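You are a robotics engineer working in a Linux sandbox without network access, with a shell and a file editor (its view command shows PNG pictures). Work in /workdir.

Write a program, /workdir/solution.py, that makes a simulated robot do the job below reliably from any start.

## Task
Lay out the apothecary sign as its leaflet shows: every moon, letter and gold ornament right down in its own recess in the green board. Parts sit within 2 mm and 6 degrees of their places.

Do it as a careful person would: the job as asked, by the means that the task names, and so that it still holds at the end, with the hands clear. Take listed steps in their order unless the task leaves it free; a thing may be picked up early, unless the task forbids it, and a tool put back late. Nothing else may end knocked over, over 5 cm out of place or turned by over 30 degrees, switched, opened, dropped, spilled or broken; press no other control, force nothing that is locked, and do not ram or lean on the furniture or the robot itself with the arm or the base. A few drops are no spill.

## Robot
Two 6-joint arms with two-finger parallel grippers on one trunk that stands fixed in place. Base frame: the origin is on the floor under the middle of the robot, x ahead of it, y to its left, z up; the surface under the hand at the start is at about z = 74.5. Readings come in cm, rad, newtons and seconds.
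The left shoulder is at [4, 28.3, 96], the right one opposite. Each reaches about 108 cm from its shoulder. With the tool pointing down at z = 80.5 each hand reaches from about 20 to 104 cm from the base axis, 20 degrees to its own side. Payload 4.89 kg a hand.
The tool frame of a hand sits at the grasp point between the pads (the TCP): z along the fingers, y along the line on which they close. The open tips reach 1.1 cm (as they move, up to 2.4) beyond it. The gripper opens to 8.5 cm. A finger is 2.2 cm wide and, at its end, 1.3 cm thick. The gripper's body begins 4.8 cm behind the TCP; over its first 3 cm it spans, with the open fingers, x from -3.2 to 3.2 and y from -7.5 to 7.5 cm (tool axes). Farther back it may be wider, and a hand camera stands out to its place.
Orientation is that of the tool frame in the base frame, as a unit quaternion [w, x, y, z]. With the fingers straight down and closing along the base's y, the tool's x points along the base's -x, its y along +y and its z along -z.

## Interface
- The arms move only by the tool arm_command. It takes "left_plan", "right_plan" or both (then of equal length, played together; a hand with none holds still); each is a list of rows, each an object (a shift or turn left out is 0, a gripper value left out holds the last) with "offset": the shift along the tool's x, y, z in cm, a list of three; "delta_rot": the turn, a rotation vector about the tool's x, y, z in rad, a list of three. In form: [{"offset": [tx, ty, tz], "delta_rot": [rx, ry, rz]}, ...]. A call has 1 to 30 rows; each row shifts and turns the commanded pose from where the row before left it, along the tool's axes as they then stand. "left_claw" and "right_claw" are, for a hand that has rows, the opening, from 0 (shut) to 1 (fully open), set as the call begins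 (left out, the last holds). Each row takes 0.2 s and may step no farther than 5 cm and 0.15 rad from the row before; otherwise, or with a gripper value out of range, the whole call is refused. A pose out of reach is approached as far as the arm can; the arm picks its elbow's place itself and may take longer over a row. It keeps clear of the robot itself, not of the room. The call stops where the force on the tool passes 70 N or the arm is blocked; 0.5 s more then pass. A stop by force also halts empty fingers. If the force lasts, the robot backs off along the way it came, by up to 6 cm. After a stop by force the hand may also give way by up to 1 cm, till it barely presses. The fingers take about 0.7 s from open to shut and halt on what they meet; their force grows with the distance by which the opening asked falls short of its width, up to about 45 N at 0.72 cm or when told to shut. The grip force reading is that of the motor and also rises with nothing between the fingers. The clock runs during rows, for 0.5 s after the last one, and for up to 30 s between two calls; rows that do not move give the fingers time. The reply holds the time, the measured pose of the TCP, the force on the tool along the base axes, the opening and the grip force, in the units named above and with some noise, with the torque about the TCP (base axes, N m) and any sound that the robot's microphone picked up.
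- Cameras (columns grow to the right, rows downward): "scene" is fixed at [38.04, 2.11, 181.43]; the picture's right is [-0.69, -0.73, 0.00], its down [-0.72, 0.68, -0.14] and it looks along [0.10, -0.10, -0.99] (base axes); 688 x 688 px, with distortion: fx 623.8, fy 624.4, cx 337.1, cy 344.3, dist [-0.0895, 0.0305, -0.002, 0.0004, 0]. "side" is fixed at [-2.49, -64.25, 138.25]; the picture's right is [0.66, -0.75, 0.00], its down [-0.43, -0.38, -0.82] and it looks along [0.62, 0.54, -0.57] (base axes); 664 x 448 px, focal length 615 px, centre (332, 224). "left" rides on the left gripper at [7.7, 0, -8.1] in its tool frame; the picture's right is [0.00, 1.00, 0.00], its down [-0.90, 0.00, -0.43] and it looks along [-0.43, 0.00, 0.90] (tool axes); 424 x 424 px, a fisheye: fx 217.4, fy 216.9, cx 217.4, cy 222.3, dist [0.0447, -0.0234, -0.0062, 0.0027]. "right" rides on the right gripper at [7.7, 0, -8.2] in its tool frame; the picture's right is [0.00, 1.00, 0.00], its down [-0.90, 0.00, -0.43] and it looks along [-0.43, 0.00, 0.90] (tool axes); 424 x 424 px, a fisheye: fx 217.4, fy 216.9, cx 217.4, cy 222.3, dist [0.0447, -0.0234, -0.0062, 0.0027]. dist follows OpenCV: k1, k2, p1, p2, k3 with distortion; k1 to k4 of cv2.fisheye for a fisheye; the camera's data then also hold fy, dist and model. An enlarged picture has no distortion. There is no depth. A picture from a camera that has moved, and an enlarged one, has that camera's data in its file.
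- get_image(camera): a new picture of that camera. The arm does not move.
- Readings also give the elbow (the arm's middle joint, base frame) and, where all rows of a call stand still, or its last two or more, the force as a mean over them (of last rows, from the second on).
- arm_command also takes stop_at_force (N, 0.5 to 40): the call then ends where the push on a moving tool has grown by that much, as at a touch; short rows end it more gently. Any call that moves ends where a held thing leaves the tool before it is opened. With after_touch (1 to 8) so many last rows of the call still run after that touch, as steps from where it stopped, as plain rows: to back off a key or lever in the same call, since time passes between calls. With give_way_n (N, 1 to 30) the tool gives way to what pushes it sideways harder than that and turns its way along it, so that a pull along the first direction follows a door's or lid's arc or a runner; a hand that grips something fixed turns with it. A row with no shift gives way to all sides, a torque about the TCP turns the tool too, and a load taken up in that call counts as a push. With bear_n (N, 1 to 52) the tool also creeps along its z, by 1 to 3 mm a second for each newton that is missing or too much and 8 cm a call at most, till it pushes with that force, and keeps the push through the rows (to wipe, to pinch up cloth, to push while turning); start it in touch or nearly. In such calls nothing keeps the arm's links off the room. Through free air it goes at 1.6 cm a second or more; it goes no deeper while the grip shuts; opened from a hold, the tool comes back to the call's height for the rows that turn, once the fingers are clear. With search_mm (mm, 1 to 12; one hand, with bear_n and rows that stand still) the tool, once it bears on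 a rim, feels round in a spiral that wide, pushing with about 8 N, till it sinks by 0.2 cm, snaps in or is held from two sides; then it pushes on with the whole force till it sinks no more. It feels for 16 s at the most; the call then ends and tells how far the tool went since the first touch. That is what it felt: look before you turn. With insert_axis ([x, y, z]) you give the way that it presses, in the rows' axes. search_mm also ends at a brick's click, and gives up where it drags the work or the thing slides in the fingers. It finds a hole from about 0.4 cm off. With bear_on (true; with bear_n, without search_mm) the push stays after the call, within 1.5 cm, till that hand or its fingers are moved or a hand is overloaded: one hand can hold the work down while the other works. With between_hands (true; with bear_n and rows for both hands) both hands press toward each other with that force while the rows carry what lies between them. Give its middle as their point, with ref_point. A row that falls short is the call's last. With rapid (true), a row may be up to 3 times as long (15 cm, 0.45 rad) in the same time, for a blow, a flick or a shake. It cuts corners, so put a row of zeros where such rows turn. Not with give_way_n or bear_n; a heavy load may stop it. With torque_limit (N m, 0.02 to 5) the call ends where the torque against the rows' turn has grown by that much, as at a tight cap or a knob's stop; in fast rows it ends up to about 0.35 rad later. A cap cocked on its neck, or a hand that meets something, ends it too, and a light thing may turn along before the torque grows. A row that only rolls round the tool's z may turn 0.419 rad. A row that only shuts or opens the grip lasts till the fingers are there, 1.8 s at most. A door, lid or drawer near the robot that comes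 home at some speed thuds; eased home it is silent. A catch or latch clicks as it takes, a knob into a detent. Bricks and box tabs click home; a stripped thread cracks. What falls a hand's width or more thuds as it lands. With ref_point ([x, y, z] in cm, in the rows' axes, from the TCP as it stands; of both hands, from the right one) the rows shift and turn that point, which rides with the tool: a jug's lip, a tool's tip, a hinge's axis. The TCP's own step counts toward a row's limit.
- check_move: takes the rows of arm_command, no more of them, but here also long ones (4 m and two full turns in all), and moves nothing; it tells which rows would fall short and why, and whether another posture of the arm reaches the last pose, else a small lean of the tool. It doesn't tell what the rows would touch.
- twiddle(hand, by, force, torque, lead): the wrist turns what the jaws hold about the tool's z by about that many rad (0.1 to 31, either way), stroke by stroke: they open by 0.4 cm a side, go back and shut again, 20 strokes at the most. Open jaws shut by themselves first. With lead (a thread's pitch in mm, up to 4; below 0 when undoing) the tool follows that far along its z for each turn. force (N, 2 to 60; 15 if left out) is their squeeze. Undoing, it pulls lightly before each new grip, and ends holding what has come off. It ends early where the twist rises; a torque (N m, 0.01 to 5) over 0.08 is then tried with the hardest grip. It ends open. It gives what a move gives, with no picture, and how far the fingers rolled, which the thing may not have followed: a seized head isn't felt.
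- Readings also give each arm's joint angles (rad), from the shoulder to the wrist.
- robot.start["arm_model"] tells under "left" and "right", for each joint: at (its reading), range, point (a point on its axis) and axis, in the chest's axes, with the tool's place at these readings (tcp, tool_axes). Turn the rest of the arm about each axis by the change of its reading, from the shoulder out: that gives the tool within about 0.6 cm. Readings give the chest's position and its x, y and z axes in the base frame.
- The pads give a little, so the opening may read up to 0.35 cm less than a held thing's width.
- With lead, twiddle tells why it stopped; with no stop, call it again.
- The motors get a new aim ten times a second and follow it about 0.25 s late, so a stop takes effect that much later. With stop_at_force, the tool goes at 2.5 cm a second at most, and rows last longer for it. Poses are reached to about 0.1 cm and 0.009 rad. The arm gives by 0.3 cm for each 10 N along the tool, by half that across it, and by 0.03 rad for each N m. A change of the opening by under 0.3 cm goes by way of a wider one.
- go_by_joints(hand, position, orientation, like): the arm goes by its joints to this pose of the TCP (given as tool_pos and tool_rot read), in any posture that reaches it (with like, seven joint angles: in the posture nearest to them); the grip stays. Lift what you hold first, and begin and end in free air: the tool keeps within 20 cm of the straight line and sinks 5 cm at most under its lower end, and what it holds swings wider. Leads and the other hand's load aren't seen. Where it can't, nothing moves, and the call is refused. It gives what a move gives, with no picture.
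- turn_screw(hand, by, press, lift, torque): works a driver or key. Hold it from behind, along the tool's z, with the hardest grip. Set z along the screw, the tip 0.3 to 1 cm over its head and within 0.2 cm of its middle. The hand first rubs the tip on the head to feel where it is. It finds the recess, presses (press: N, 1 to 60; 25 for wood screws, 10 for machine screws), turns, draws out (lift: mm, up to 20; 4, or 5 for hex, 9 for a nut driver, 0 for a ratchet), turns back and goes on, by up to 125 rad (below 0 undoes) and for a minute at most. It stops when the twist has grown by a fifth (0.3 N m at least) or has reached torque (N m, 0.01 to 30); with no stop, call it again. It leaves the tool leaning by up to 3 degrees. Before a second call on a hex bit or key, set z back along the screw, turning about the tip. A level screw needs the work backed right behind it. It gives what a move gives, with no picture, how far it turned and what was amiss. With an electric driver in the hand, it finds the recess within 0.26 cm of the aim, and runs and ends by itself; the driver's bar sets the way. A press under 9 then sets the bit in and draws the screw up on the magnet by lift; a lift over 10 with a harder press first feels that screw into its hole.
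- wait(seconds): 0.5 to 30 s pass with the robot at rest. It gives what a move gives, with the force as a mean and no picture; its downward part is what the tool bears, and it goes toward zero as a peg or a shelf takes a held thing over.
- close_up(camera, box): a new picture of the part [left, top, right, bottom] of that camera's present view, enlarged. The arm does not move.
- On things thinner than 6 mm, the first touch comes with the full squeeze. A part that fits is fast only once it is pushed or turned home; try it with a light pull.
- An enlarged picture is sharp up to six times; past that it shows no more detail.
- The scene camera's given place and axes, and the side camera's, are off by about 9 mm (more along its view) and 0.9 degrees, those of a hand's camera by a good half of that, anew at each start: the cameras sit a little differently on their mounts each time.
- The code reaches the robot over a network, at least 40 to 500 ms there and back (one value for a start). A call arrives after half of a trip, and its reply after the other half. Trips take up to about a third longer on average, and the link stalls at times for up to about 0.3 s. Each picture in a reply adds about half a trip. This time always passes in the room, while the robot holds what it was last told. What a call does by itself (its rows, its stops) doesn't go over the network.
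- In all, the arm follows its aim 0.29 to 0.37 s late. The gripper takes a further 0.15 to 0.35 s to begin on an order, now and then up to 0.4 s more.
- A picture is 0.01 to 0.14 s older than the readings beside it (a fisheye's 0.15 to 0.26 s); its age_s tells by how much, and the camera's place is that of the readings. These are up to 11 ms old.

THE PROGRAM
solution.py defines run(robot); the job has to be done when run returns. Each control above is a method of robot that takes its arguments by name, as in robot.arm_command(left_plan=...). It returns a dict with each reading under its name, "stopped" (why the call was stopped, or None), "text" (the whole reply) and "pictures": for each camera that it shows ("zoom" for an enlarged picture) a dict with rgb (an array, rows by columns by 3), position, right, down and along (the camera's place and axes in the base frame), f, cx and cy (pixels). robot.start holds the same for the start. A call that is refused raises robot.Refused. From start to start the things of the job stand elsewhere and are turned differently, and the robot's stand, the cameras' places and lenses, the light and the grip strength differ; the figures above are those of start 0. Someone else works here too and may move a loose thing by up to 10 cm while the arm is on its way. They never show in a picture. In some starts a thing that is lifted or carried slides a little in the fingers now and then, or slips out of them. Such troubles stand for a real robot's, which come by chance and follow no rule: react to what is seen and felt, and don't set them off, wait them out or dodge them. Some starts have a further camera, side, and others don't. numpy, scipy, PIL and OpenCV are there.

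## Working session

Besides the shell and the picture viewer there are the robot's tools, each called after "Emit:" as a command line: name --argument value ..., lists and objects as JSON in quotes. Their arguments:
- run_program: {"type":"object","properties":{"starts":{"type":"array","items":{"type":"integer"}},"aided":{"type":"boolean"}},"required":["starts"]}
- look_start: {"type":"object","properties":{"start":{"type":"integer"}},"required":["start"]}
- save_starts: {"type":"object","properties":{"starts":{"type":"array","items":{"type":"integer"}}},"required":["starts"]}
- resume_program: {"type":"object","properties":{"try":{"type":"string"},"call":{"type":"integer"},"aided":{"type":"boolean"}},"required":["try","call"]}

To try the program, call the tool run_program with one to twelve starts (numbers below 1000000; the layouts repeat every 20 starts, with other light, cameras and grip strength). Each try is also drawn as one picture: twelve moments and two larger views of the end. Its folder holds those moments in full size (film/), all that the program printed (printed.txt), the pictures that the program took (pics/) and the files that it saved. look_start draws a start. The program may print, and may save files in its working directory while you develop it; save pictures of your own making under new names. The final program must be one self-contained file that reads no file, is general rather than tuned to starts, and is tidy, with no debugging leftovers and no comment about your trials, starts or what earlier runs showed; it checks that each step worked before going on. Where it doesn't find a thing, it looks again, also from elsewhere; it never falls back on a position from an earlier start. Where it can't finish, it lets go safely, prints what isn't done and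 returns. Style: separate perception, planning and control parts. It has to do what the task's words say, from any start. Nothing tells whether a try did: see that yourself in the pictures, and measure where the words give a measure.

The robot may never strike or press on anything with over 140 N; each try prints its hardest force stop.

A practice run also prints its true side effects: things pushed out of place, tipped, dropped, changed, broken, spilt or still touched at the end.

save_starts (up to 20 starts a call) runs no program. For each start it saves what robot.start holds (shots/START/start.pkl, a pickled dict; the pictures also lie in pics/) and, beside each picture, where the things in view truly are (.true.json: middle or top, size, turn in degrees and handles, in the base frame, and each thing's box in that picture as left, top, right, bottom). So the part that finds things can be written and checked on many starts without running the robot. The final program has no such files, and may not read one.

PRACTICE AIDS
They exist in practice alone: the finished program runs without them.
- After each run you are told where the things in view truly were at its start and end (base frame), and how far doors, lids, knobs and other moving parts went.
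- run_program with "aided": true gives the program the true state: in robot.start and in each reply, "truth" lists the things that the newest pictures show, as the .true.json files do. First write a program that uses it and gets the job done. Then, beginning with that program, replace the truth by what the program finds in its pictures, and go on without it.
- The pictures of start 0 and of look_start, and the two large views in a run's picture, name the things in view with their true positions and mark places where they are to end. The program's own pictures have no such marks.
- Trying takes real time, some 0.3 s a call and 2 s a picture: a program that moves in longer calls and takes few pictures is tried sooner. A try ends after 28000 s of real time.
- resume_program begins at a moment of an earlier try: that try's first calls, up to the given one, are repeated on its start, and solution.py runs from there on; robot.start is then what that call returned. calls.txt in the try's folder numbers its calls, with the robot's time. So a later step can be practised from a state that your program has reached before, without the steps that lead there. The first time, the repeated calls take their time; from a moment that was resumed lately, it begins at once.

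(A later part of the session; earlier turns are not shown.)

View /workdir/pics/m1.png

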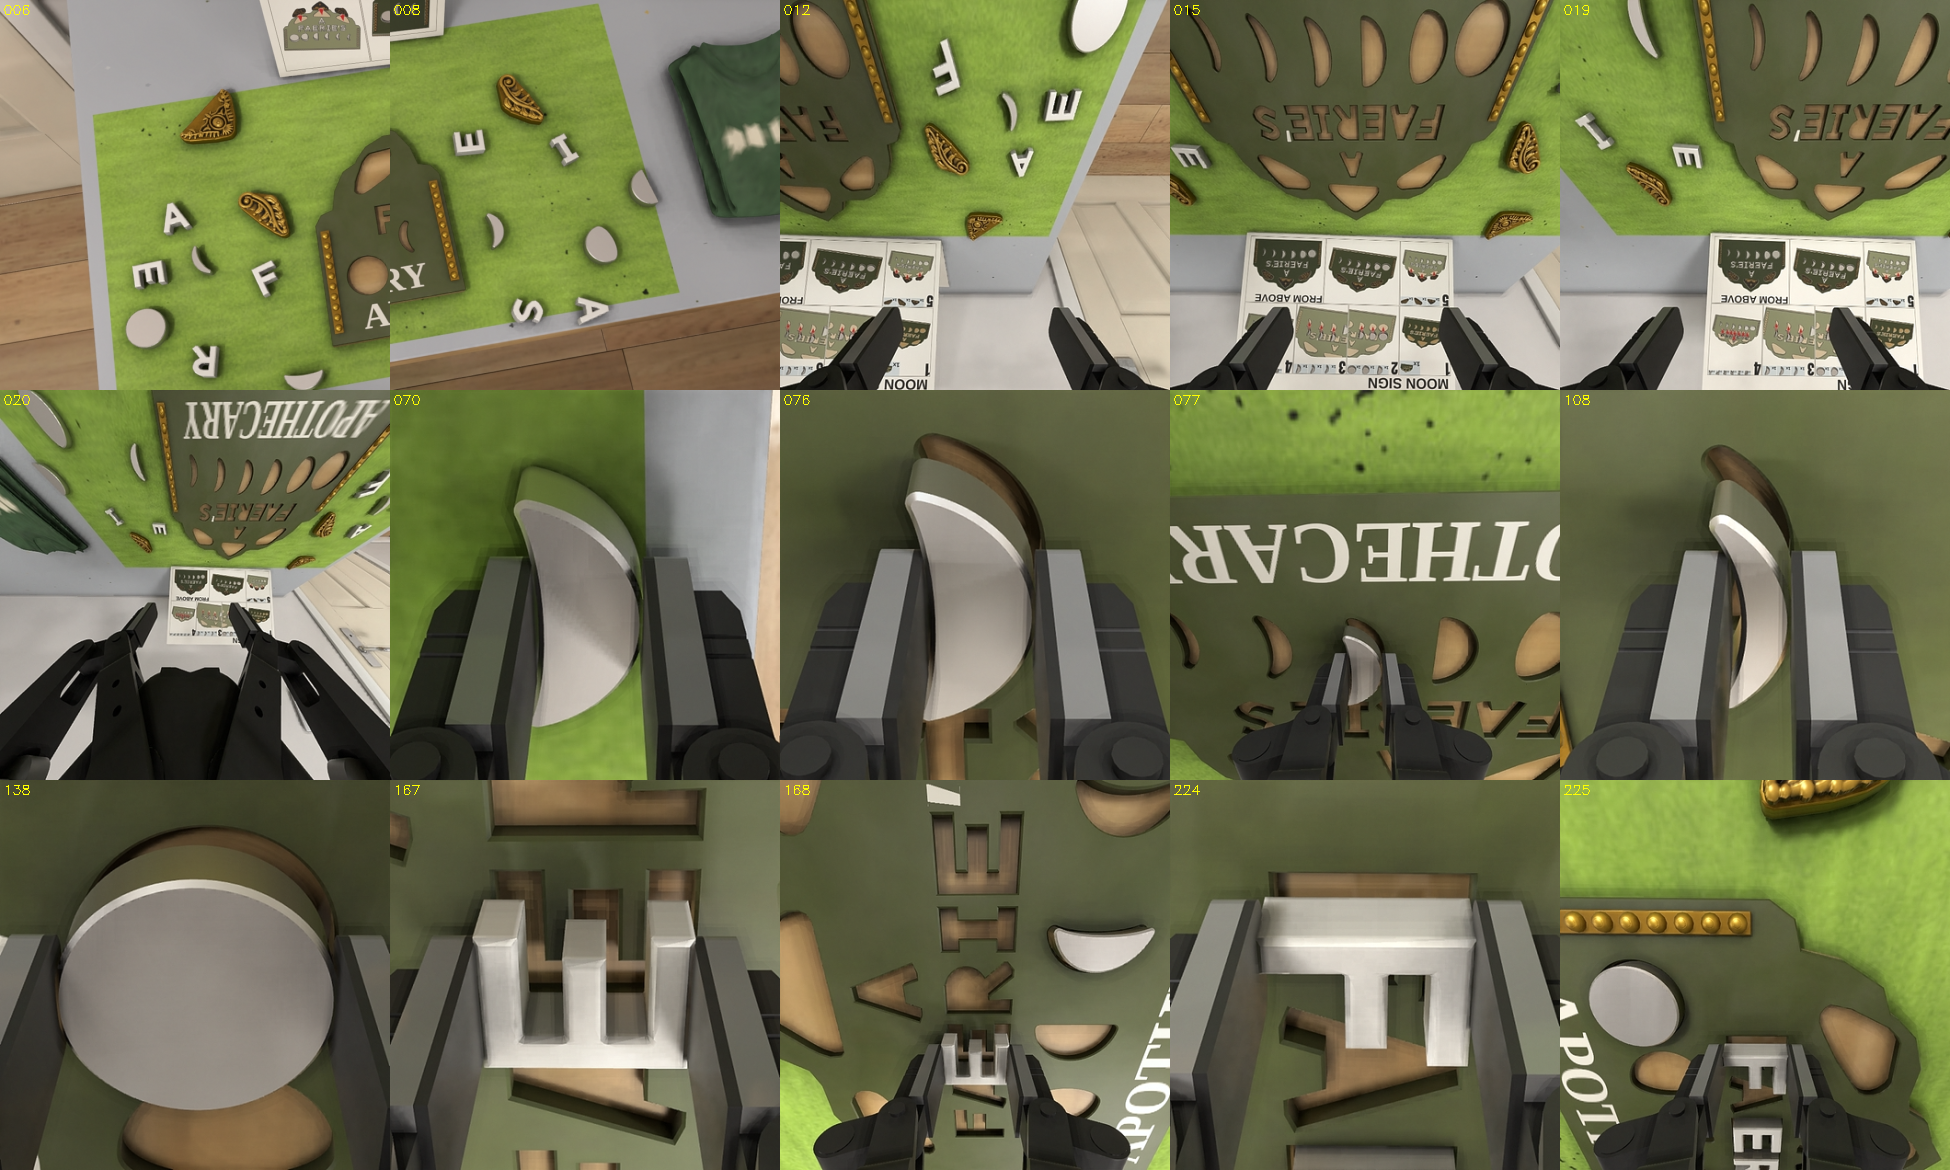

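```bash
cd /workdir && ls -la . src dev runs && cat src/10_kit.py
```

```text
.:
total 56
drwxr-xr-x  8 agent agent  4096 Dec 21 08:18 .
drwxr-xr-x 22 root  root   4096 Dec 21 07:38 ..
drwxr-xr-x  2 agent agent  4096 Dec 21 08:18 dev
drwxr-xr-x  2 agent agent  4096 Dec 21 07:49 pics
drwxr-xr-x  5 agent agent  4096 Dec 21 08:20 runs
drwxr-xr-x 22 agent agent  4096 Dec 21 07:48 shots
-rw-r--r--  1 agent agent 22605 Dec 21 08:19 solution.py
drwxr-xr-x  2 agent agent  4096 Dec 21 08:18 src
drwxr-xr-x  3 agent agent  4096 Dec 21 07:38 start0

dev:
total 352
drwxr-xr-x 2 agent agent   4096 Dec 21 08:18 .
drwxr-xr-x 8 agent agent   4096 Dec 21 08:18 ..
-rw-r--r-- 1 agent agent   1532 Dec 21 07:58 board1.py
-rw-r--r-- 1 agent agent   2294 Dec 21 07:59 board2.py
-rw-r--r-- 1 agent agent   4695 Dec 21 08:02 board3.py
-rwxr-xr-x 1 agent agent     51 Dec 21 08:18 build.sh
-rw-r--r-- 1 agent agent    357 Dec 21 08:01 cal0.pkl
-rw-r--r-- 1 agent agent 255796 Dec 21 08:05 cal1.pkl
-rw-r--r-- 1 agent agent    904 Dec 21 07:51 cam.py
-rw-r--r-- 1 agent agent   2799 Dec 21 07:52 lib0.py
-rw-r--r-- 1 agent agent    610 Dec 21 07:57 mont.py
-rw-r--r-- 1 agent agent    784 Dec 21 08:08 parts1.py
-rw-r--r-- 1 agent agent   6335 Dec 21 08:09 parts2.py
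-rw-r--r-- 1 agent agent   3621 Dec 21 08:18 poses5.pkl
-rw-r--r-- 1 agent agent   8650 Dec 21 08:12 shapes.pkl
-rw-r--r-- 1 agent agent  16478 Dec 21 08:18 sol.py
-rw-r--r-- 1 agent agent   2416 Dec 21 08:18 t1.py
-rw-r--r-- 1 agent agent    369 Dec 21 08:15 thin.py

runs:
total 20
drwxr-xr-x 5 agent agent 4096 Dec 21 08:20 .
drwxr-xr-x 8 agent agent 4096 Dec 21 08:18 ..
drwxr-xr-x 4 agent agent 4096 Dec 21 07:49 003_start5
drwxr-xr-x 4 agent agent 4096 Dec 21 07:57 004_start5
drwxr-xr-x 4 agent agent 4096 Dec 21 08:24 005_start5

src:
total 28
drwxr-xr-x 2 agent agent 4096 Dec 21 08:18 .
drwxr-xr-x 8 agent agent 4096 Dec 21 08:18 ..
-rw-r--r-- 1 agent agent 9567 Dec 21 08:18 10_kit.py
-rw-r--r-- 1 agent agent 6911 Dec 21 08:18 20_see.py
"""Lay out the apothecary sign: every moon, letter and gold ornament into its own recess.

Sections: geometry, the kit, perception, planning, control and the job.
Lengths are in cm and angles in rad; a pose is a 4 x 4 matrix in the base frame.
"""
from dataclasses import dataclass, field
from functools import lru_cache

import cv2
import numpy as np
from scipy.ndimage import gaussian_filter1d
from scipy.optimize import least_squares
from scipy.spatial.transform import Rotation

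# ======================================================================================
# Geometry
# ======================================================================================


def rigid(shift=(0, 0, 0), turn=(0, 0, 0)):
    """The pose with this shift and this rotation vector."""
    pose = np.eye(4)
    pose[:3, :3] = Rotation.from_rotvec(turn).as_matrix()
    pose[:3, 3] = shift
    return pose


def level(x, y, z, yaw):
    return rigid((x, y, z), (0, 0, yaw))


def turn_of(pose):
    return Rotation.from_matrix(pose[:3, :3]).as_rotvec()


def yaw_of(pose):
    return float(np.arctan2(pose[1, 0], pose[0, 0]))


def tilt_of(pose):
    return float(np.arccos(np.clip(abs(pose[2, 2]), 0, 1)))


def wrap(angle):
    return (angle + np.pi) % (2 * np.pi) - np.pi


def inverse(pose):
    return np.linalg.inv(pose)


def at_height(points, z):
    return np.concatenate([points, np.full(points.shape[:-1] + (1,), float(z))], axis=-1)


def carry(pose, points):
    """Points (flat ones lie at z = 0) taken from the pose's frame to its parent's."""
    points = np.asarray(points, float)
    if points.shape[-1] == 2:
        points = at_height(points, 0)
    return points @ pose[:3, :3].T + pose[:3, 3]


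def apart(a, b):
    """The level distance between two poses."""
    return float(np.linalg.norm(a[:2, 3] - b[:2, 3]))


def circle(radius, count=16):
    angles = np.linspace(0, 2 * np.pi, count, endpoint=False)
    return radius * np.c_[np.cos(angles), np.sin(angles)]


def trace(starts, ends, step):
    """Evenly spread points on these segments, with the normals to their right."""
    sides = ends - starts
    lengths = np.linalg.norm(sides, axis=1)
    reached = np.cumsum(lengths)
    marks = np.arange(step / 2, reached[-1], step)
    index = np.searchsorted(reached, marks)
    along = sides[index] / lengths[index, None]
    points = ends[index] - along * (reached[index] - marks)[:, None]
    return points, np.c_[along[:, 1], -along[:, 0]]


def trace_loops(loops, step):
    return trace(np.concatenate(loops), np.concatenate([np.roll(p, -1, 0) for p in loops]), step)


def distance_to(polygon, points):
    """The distance of flat points from a polygon, negative inside it."""
    sides = np.roll(polygon, -1, 0) - polygon
    rel = points[..., None, :] - polygon
    share = np.clip((rel * sides).sum(-1) / (sides * sides).sum(-1), 0, 1)
    distance = np.linalg.norm(rel - share[..., None] * sides, axis=-1).min(-1)
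    spans = (rel[..., 1] < 0) != (rel[..., 1] < sides[:, 1])
    left = (sides[:, 0] * rel[..., 1] > sides[:, 1] * rel[..., 0]) == (sides[:, 1] > 0)
    return np.where((spans & left).sum(-1) % 2 == 1, -distance, distance)


# ======================================================================================
# The kit. Outlines run anticlockwise and are written in tenths of a millimetre.
# A part's frame is under its middle; the board's is on its top face, with y up the sign.
# ======================================================================================

BOARD_THICKNESS = 1.1
RECESS_DEPTH = 0.5
PLAY = 0.075  # between a part and the wall of its recess
BEVEL = 0.08  # on the top edges of the parts and the rims of the recesses


def points_of(text):
    return np.array([pair.split(",") for pair in text.split()], float) / 100


def moon_outline(phase, radius=2.2, tip=0.19, scale=200):
    """A half disc joined to (phase > 0) or hollowed by a half ellipse, with rounded tips."""
    disc = circle(radius, 180)
    disc[disc[:, 0] > 0, 0] *= phase
    middle = radius + 2 * tip
    mask = np.zeros((int(2 * middle * scale),) * 2, np.uint8)
    cv2.fillPoly(mask, [np.round((disc + middle) * scale * 16).astype(np.int32)], 1, shift=4)
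    rounding = cv2.getStructuringElement(cv2.MORPH_ELLIPSE, (2 * round(tip * scale) + 1,) * 2)
    mask = cv2.morphologyEx(mask, cv2.MORPH_OPEN, rounding)
    contour = cv2.findContours(mask, cv2.RETR_EXTERNAL, cv2.CHAIN_APPROX_NONE)[0][0]
    smooth = gaussian_filter1d(contour.astype(np.float32), 5, axis=0, mode="wrap")
    outline = cv2.approxPolyDP(smooth, 1.2, True)[::-1, 0] / scale
    return outline - (outline.min(0) + outline.max(0)) / 2


@dataclass(eq=False)
class Shape:
    name: str
    outline: np.ndarray
    holes: list = field(default_factory=list)
    period: float = 2 * np.pi  # the least turn after which it looks the same; 0 if round
    gold: bool = False

    @property
    def height(self):
        """The height of the upright walls."""
        return 1.2 if self.gold else 1.3

    @property
    def top(self):
        """The height with any relief."""
        return 1.5 if self.gold else 1.3

    @property
    def radius(self):
        return float(np.linalg.norm(self.outline, axis=1).max())


FULL = Shape("full moon", moon_outline(1), period=0)
GIBBOUS = Shape("gibbous moon", moon_outline(0.5))
HALF = Shape("half moon", moon_outline(0))
THICK = Shape("thick crescent", moon_outline(-0.25))
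CRESCENT = Shape("crescent", moon_outline(-0.455))
THIN = Shape("thin crescent", moon_outline(-0.64))
A = Shape("letter A", points_of("""
    -149,-152 -114,-165 -84,-165 -55,-86 55,-86 84,-165 114,-165 149,-152 31,165 -31,165"""),
          [points_of("0,56 28,-18 -28,-18")])
E = Shape("letter E", points_of("""
    -125,-165 125,-165 125,-99 -59,-99 -59,-33 88,-33 88,33 -59,33 -59,99 125,99 125,165
    -125,165"""))
F = Shape("letter F", points_of("""
    -125,-165 -59,-165 -59,-33 88,-33 88,33 -59,33 -59,99 125,99 125,165 -125,165"""))
I = Shape("letter I", points_of("""
    -85,-165 85,-165 85,-99 33,-99 33,99 85,99 85,165 -85,165 -85,99 -33,99 -33,-99 -85,-99"""),
          period=np.pi)
R = Shape("letter R", points_of("""
    -130,-165 -64,-165 -64,-43 -33,-43 72,-165 99,-165 130,-138 130,-131 44,-32 80,-6 102,24
    110,60 102,98 79,129 49,149 8,165 -130,165"""),
          [points_of("-64,99 -2,98 32,84 43,62 32,38 -2,24 -64,23")])
S = Shape("letter S", points_of("""
    -77,130 -112,88 -102,40 -52,-13 29,-47 67,-73 54,-86 24,-102 -21,-92 -103,-57 -129,-118
    -33,-160 9,-166 54,-152 95,-126 129,-89 122,-42 73,7 -13,43 -40,69 -15,86 9,94 99,62
    125,121 41,162 -2,166"""))
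CREST = Shape("gold crest", points_of("""
    -386,-133 -377,-190 -359,-208 350,-250 368,-242 379,-228 386,-208 385,-166 355,-95 183,115
    74,219 39,243 5,250 -40,241 -176,142 -334,-34 -369,-88"""), gold=True)
LEFT_SCROLL = Shape("left gold scroll", points_of("""
    293,197 247,237 212,248 -79,221 -116,195 -175,131 -276,-77 -293,-134 -309,-207 -294,-231
    -254,-248 -219,-245 -138,-212 42,-111 259,42 293,76 306,105 309,129 307,163"""), gold=True)
RIGHT_SCROLL = Shape("right gold scroll", points_of("""
    -284,207 -309,160 -310,119 -300,87 -273,53 -240,28 -25,-123 141,-213 224,-246 248,-248
    283,-237 305,-222 310,-197 308,-176 231,25 171,139 116,207 75,230 -208,248 -252,233"""),
                     gold=True)


@dataclass(eq=False)
class Seat:
    """A recess: the shape that it takes and where that lies on the board."""
    shape: Shape
    x: float
    y: float

    @property
    def pose(self):
        return level(self.x, self.y, -RECESS_DEPTH, 0)


# The leaflet's steps. Within a step, parts that need room at their sides come first.
STEPS = [
    [Seat(HALF, -2.98, -5.93), Seat(GIBBOUS, -8.18, -6.19), Seat(FULL, -12.98, -6.72)],
    [Seat(THIN, 12.58, -6.77), Seat(CRESCENT, 7.44, -6.22), Seat(THICK, 2.24, -5.95)],
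    [Seat(S, 9.86, -0.5), Seat(A, -6.48, -0.5), Seat(E, 5.92, -0.5), Seat(I, 3.13, -0.5),
     Seat(R, 0.26, -0.5), Seat(E, -3.09, -0.5), Seat(F, -9.7, -0.5), Seat(A, 0, 4.3)],
    [Seat(CREST, 0, 9.61), Seat(LEFT_SCROLL, -9.81, 5.47), Seat(RIGHT_SCROLL, 9.82, 5.47)],
]
SEATS = [seat for step in STEPS for seat in step]
SHAPES = list(dict.fromkeys(seat.shape for seat in SEATS))

_HALF_BOARD = points_of("""
    1800,-1404 1800,-4 1720,120 1580,160 1528,381 1403,600 1257,674 1101,862 880,958 618,960
    507,997 403,1159 204,1257""")
BOARD_OUTLINE = np.concatenate([_HALF_BOARD, [[0, 13.96]], _HALF_BOARD[::-1] * [-1, 1]])

# The straight strokes of the printed word, two points each, with the white on their left.
PRINT = points_of("""
    -1301,-1031 -1385,-1251 -1326,-1164 -1292,-1074 -1328,-1197 -1248,-1197 -1279,-1083
    -1250,-1163 -1152,-1251 -1235,-1031 -1232,-1283 -1137,-1283 -1085,-1059 -1085,-1250
    -1005,-1021 -1105,-1021 -1106,-1283 -991,-1284 -1024,-1144 -1023,-1058 -468,-1053
    -468,-1244 -496,-1282 -375,-1282 -320,-1020 -551,-1021 -404,-1244 -405,-1058 -263,-1053
    -263,-1168 -188,-1020 -283,-1020 -274,-1283 -179,-1282 -116,-1282 -11,-1282 -17,-1020
    -107,-1020 -30,-1245 -30,-1060 47,-1058 47,-1248 225,-1019 35,-1020 34,-1282 239,-1282
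    210,-1258 125,-1260 677,-1029 593,-1248 653,-1161 685,-1076 697,-1077 727,-1157 828,-1248
    744,-1028 755,-1280 840,-1280 894,-1051 894,-1246 872,-1280 978,-1280 991,-1018 886,-1018
    958,-1134 958,-1054 998,-1182 1055,-1270 1112,-1250 1059,-1177 1260,-1020 1150,-1018
    1175,-1054 1242,-1171 1290,-1132 1246,-1054 1217,-1282 1332,-1282 1349,-1052 1304,-1136
    1315,-1169 1377,-1055""").reshape(-1, 2, 2)
```

```bash
cd /workdir && cat src/20_see.py && cat dev/build.sh dev/t1.py dev/cam.py dev/mont.py
```

```text
# ======================================================================================
# Perception
# ======================================================================================

LEVEL, UPRIGHT, FREE = [0, 1, 5], [0, 1, 2, 5], [0, 1, 2, 3, 4, 5]  # freedoms of a fit


def camera_pose(picture):
    axes = np.array([picture["right"], picture["down"], picture["along"]], float).T
    return rigid(picture["position"], Rotation.from_matrix(axes).as_rotvec())


def to_pixels(lens, points):
    """Where points, given in a camera's own frame, appear in its picture."""
    depth = np.maximum(points[..., 2], 1e-3)
    x, y = points[..., 0] / depth, points[..., 1] / depth
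    r2 = x * x + y * y
    if lens.get("model") == "fisheye":
        r = np.sqrt(r2) + 1e-9
        angle = np.arctan(r)
        gain = angle / r * np.polyval([*lens["dist"][::-1], 1], angle ** 2)
        x, y = x * gain, y * gain
    elif lens.get("model") == "radial":
        k1, k2, p1, p2, k3 = lens["dist"]
        gain = np.polyval([k3, k2, k1, 1], np.minimum(r2, 1))
        x, y = (x * gain + 2 * p1 * x * y + p2 * (r2 + 2 * x * x),
                y * gain + p1 * (r2 + 2 * y * y) + 2 * p2 * x * y)
    return np.stack([lens["cx"] + lens["f"] * x, lens["cy"] + lens.get("fy", lens["f"]) * y], -1)


class View:
    """A picture and its camera. The error is the camera's true pose in its reported one."""

    def __init__(self, picture, error=np.eye(4)):
        self.lens = picture
        self.reported = camera_pose(picture)
        self.pose = self.reported @ error
        self.rgb = cv2.GaussianBlur(np.asarray(picture["rgb"], np.float32), (0, 0), 0.6)

    @property
    def eye(self):
        return self.pose[:3, 3]

    def pixel_size(self, point):
        return float(np.linalg.norm(point - self.eye)) / self.lens["f"]

    def project(self, points):
        """The pixels of these points, and which of them are inside the picture."""
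        pixels = to_pixels(self.lens, carry(inverse(self.pose), points))
        return pixels, ((pixels > 1) & (pixels < np.array(self.rgb.shape[1::-1]) - 2)).all(-1)

    def sample(self, grid):
        """The colours at a grid of points, and which of them are inside the picture."""
        pixels, inside = self.project(grid)
        pixels = np.clip(pixels, -1, 2000).astype(np.float32)
        return cv2.remap(self.rgb, pixels, None, cv2.INTER_LINEAR,
                         borderMode=cv2.BORDER_REPLICATE), inside


class PartEdges:
    """The edges of a part that a camera can see."""

    def __init__(self, shape):
        self.shape = shape
        self.points, self.normals = trace_loops([shape.outline] + shape.holes, 0.06)
        self.outer = distance_to(shape.outline, self.points) > -1e-6

    def seen_from(self, eye):
        points, normals, height = self.points, self.normals, self.shape.height
        slope = (eye[:2] - points) / max(eye[2], 1)
        facing = (slope * normals).sum(1)
        foot = self.outer & (facing > 0.15)
        rays = points[foot, None] + slope[foot, None] * np.linspace(0.1, height, 6)[:, None]
        foot[foot] = (distance_to(self.shape.outline, rays) > 0).all(1)
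        rings = [(at_height(points, height - BEVEL), normals),
                 (at_height(points[foot], 0), normals[foot])]
        if not self.shape.gold:
            rings.append((at_height(points - BEVEL * normals, height), normals))
        points, normals = (np.concatenate(ring) for ring in zip(*rings))
        return points, normals, None

    @staticmethod
    def response(steps, colours, _):
        contrast = np.linalg.norm(steps, axis=-1) / (colours.mean((1, 2)) + 30)[:, None]
        return contrast / (contrast.max(1, keepdims=True) + 0.03)


class BoardEdges:
    """The printed word and the borders of the wooden floors in the empty recesses."""
    WOOD, WHITE = np.array([1.0, -1.0, 0.0]) / 2, np.array([1.0, 1.0, 1.0]) / 15

    def __init__(self, empty=SEATS):
        loops = [seat.shape.outline + [seat.x, seat.y] for seat in empty]
        self.rims = trace_loops(loops, 0.15) if loops else (np.zeros((0, 2)),) * 2
        self.print = trace(PRINT[:, 0], PRINT[:, 1], 0.1)

    def seen_from(self, eye):
        points, normals = self.rims
        wall_shows = ((eye[:2] - points) * normals).sum(1) < 0
        rims = np.c_[points + PLAY * normals, np.where(wall_shows, -RECESS_DEPTH, -BEVEL)]
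        colour = [self.WOOD] * len(rims) + [self.WHITE] * len(self.print[0])
        return (np.concatenate([rims, at_height(self.print[0], 0)]),
                np.concatenate([normals, self.print[1]]), np.array(colour))

    @staticmethod
    def response(steps, _, colour):
        fall = np.maximum(-(steps * colour[:, None]).sum(-1), 0)
        return fall / (fall.max(1, keepdims=True) + 1)


@dataclass
class Fit:
    pose: np.ndarray
    quality: float  # how well the picture's edges lie on the model's, 0 to 1
    points: np.ndarray  # the model's edge points in view, in its own frame


def edge_profiles(view, pose, model, offsets):
    """How strong the picture's edges are across the model's, and how a motion moves those."""
    eye = carry(inverse(pose), view.eye)
    points, normals, kind = model.seen_from(eye)
    across = at_height(normals, 0)
    colours, inside = view.sample(carry(pose, points[:, None] + offsets[:, None] * across[:, None]))
    pixels_per_step = (offsets[1] - offsets[0]) / view.pixel_size(carry(pose, points.mean(0)))
    steps = gaussian_filter1d(colours, max(0.7, 0.5 / pixels_per_step), axis=1, order=1)
    response = model.response(steps / min(pixels_per_step, 1), colours, kind)
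    rays = points - eye
    across[:, 2] = -(across * rays).sum(1) / rays[:, 2]
    lever = np.c_[across, np.cross(points, across)]
    inside = inside.all(1)
    return points[inside], response[inside], lever[inside]


def align(view, pose, model, freedoms, reach):
    """Move a model, from about this pose, till its edges lie on those in the picture."""
    finest = max(4 * view.pixel_size(pose[:3, 3]), 0.12)
    reaches = [r for r in (reach, reach / 2, reach / 4) if r > 1.3 * finest] + [finest] * 2
    for reach in reaches:
        offsets = np.linspace(-reach, reach, 33)
        points, response, lever = edge_profiles(view, pose, model, offsets)
        if len(points) < 30:
            return Fit(pose, 0.0, points)
        lever, motion = lever[:, freedoms], np.zeros(6)
        for spread in np.geomspace(reach / 2, reach / 5, 12):
            misses = offsets - (lever @ motion[freedoms])[:, None]
            pull = response ** 3 * np.exp(-0.5 * (misses / spread) ** 2)
            stiffness = lever.T @ (lever * pull.sum(1)[:, None]) + 1e-2 * np.eye(len(freedoms))
            motion[freedoms] += np.linalg.solve(stiffness, lever.T @ (pull * misses).sum(1))
        pose = pose @ rigid(motion[:3], motion[3:])
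    return Fit(pose, float(response[:, 15:18].max(1).mean()), points)

#!/bin/bash
cd /workdir; cat src/*.py > dev/sol.py
import sys; sys.path.insert(0,'dev')
from sol import *
from mont import *
import pickle,time
V,M=pickle.load(open('runs/004_start5/views.pkl','rb'))
H,b,zr,zf,pc,curves,K=pickle.load(open('dev/cal1.pkl','rb'))
ERR={k:rigid(h[:3],h[3:]) for k,h in H.items()}
NAMES={'full moon':FULL,'gibbous moon':GIBBOUS,'half moon':HALF,'thick crescent moon':THICK,'crescent moon':CRESCENT,'thin crescent moon':THIN,'sign letter a':A,'sign letter e':E,'sign letter f':F,'sign letter i':I,'sign letter r':R,'sign letter s':S,'gold scroll':LEFT_SCROLL,'crest':CREST,'scroll l':RIGHT_SCROLL}
def draw(view,fit,scale=1,col=(255,0,0),im=None):
    if im is None: im=cv2.resize(np.asarray(view.lens['rgb']),None,fx=scale,fy=scale,interpolation=cv2.INTER_CUBIC)
    uv,ok=view.project(carry(fit.pose,fit.points))
    for u in np.round((uv[ok]+.5)*scale-.5).astype(int): im[u[1],u[0]]=col
    return im
if __name__=='__main__':
  for s in SHAPES: print(s.name,len(s.outline),cv2.contourArea(s.outline.astype(np.float32),True).__round__(2),np.ptp(s.outline,axis=0).round(2))
  Q=[v for v in V if isinstance(v['tag'],tuple)]
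  ims=[]; P={}
  for top,obl in zip(Q[::2],Q[1::2]):
    n,c,y,_=top['tag']; s=NAMES[n]; m=PartEdges(s); vt=View(top,ERR[top['side']]); vo=View(obl,ERR[top['side']])
    t0=time.time()
    if n in('crest','scroll l'):
        f=max((align(vt,level(c[0]+dx,c[1]+dy,74.5,a),m,LEVEL,1.) for a in np.radians([125,135,145] if n=='crest' else [-110,-100,-90,-80]) for dx in (-1,0,1) for dy in (-1,0,1)),key=lambda f:f.quality)
    else: f=align(vt,level(c[0],c[1],74.5,np.radians(y)),m,LEVEL,0.4)
    fz=align(vt,f.pose,m,UPRIGHT,0.2)
    g=align(vo,f.pose,m,LEVEL,0.3); gz=align(vo,f.pose,m,UPRIGHT,0.3)
    d=lambda a:np.r_[(a.pose[:3,3]-f.pose[:3,3])*10,np.degrees(wrap(yaw_of(a.pose)-yaw_of(f.pose)))].round(2)
    print(n,f.pose[:2,3].round(2),np.degrees(yaw_of(f.pose)).round(1),'q %.2f %.2f'%(f.quality,g.quality),'z',d(fz)[2],'obl',d(g),d(gz))
    P[(n,tuple(c))]=f.pose
    if s.gold or s in (S,R,THIN): ims+=[draw(vt,f,1.5),draw(vo,Fit(f.pose,0,g.points),1.5)]
  pickle.dump(P,open('dev/poses5.pkl','wb'))
  mont(ims,'pics/m2.png',cols=3)
  m=BoardEdges()
  for v in [v for v in V if not isinstance(v['tag'],tuple)][::3]:
    f=align(View(v,ERR[v['side']]),level(b[0],b[1]+0.094,75.62,b[3]),m,LEVEL,0.4); print(v['tag'],len(f.points),f.pose[:3,3].round(3),np.degrees(yaw_of(f.pose)).round(2),round(f.quality,2))
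import numpy as np, cv2
def project(p, X):
    R=np.array([p['right'],p['down'],p['along']],float)
    c=(np.asarray(X,float)-p['position'])@R.T
    x,y=c[...,0]/c[...,2],c[...,1]/c[...,2]
    m=p.get('model')
    if m=='radial':
        k1,k2,p1,p2,k3=p['dist']; r2=x*x+y*y; g=1+r2*(k1+r2*(k2+r2*k3))
        x,y=x*g+2*p1*x*y+p2*(r2+2*x*x), y*g+p1*(r2+2*y*y)+2*p2*x*y
    elif m=='fisheye':
        r=np.hypot(c[...,0],c[...,1])+1e-9; t=np.arctan2(r,c[...,2]); k=p['dist']; t2=t*t
        d=t*(1+t2*(k[0]+t2*(k[1]+t2*(k[2]+t2*k[3]))))
        x,y=c[...,0]/r*d,c[...,1]/r*d
    return np.stack([p['cx']+p['f']*x,p['cy']+p.get('fy',p['f'])*y],-1)
def topdown(p,x0,x1,y0,y1,z,s):
    xs=np.arange(x1,x0,-1/s); ys=np.arange(y1,y0,-1/s)
    X=np.stack(np.broadcast_arrays(xs[:,None],ys[None,:],z),-1)
    uv=project(p,X).astype(np.float32)
    return cv2.remap(p['rgb'],uv[...,0],uv[...,1],cv2.INTER_LINEAR)
import numpy as np, cv2
def mont(ims,path,cols=6,size=None,labels=None):
    if size: ims=[cv2.resize(i,(size,size),interpolation=cv2.INTER_AREA) for i in ims]
    h=max(i.shape[0] for i in ims); w=max(i.shape[1] for i in ims)
    rows=(len(ims)+cols-1)//cols
    W=np.zeros((rows*h,cols*w,3),np.uint8)
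    for k,i in enumerate(ims):
        if i.ndim==2: i=np.dstack([i]*3)
        i=np.ascontiguousarray(i.astype(np.uint8))
        if labels: cv2.putText(i,str(labels[k]),(3,14),0,0.45,(255,255,0),1)
        W[k//cols*h:k//cols*h+i.shape[0],k%cols*w:k%cols*w+i.shape[1]]=i
    cv2.imwrite(path,W[...,::-1])
```

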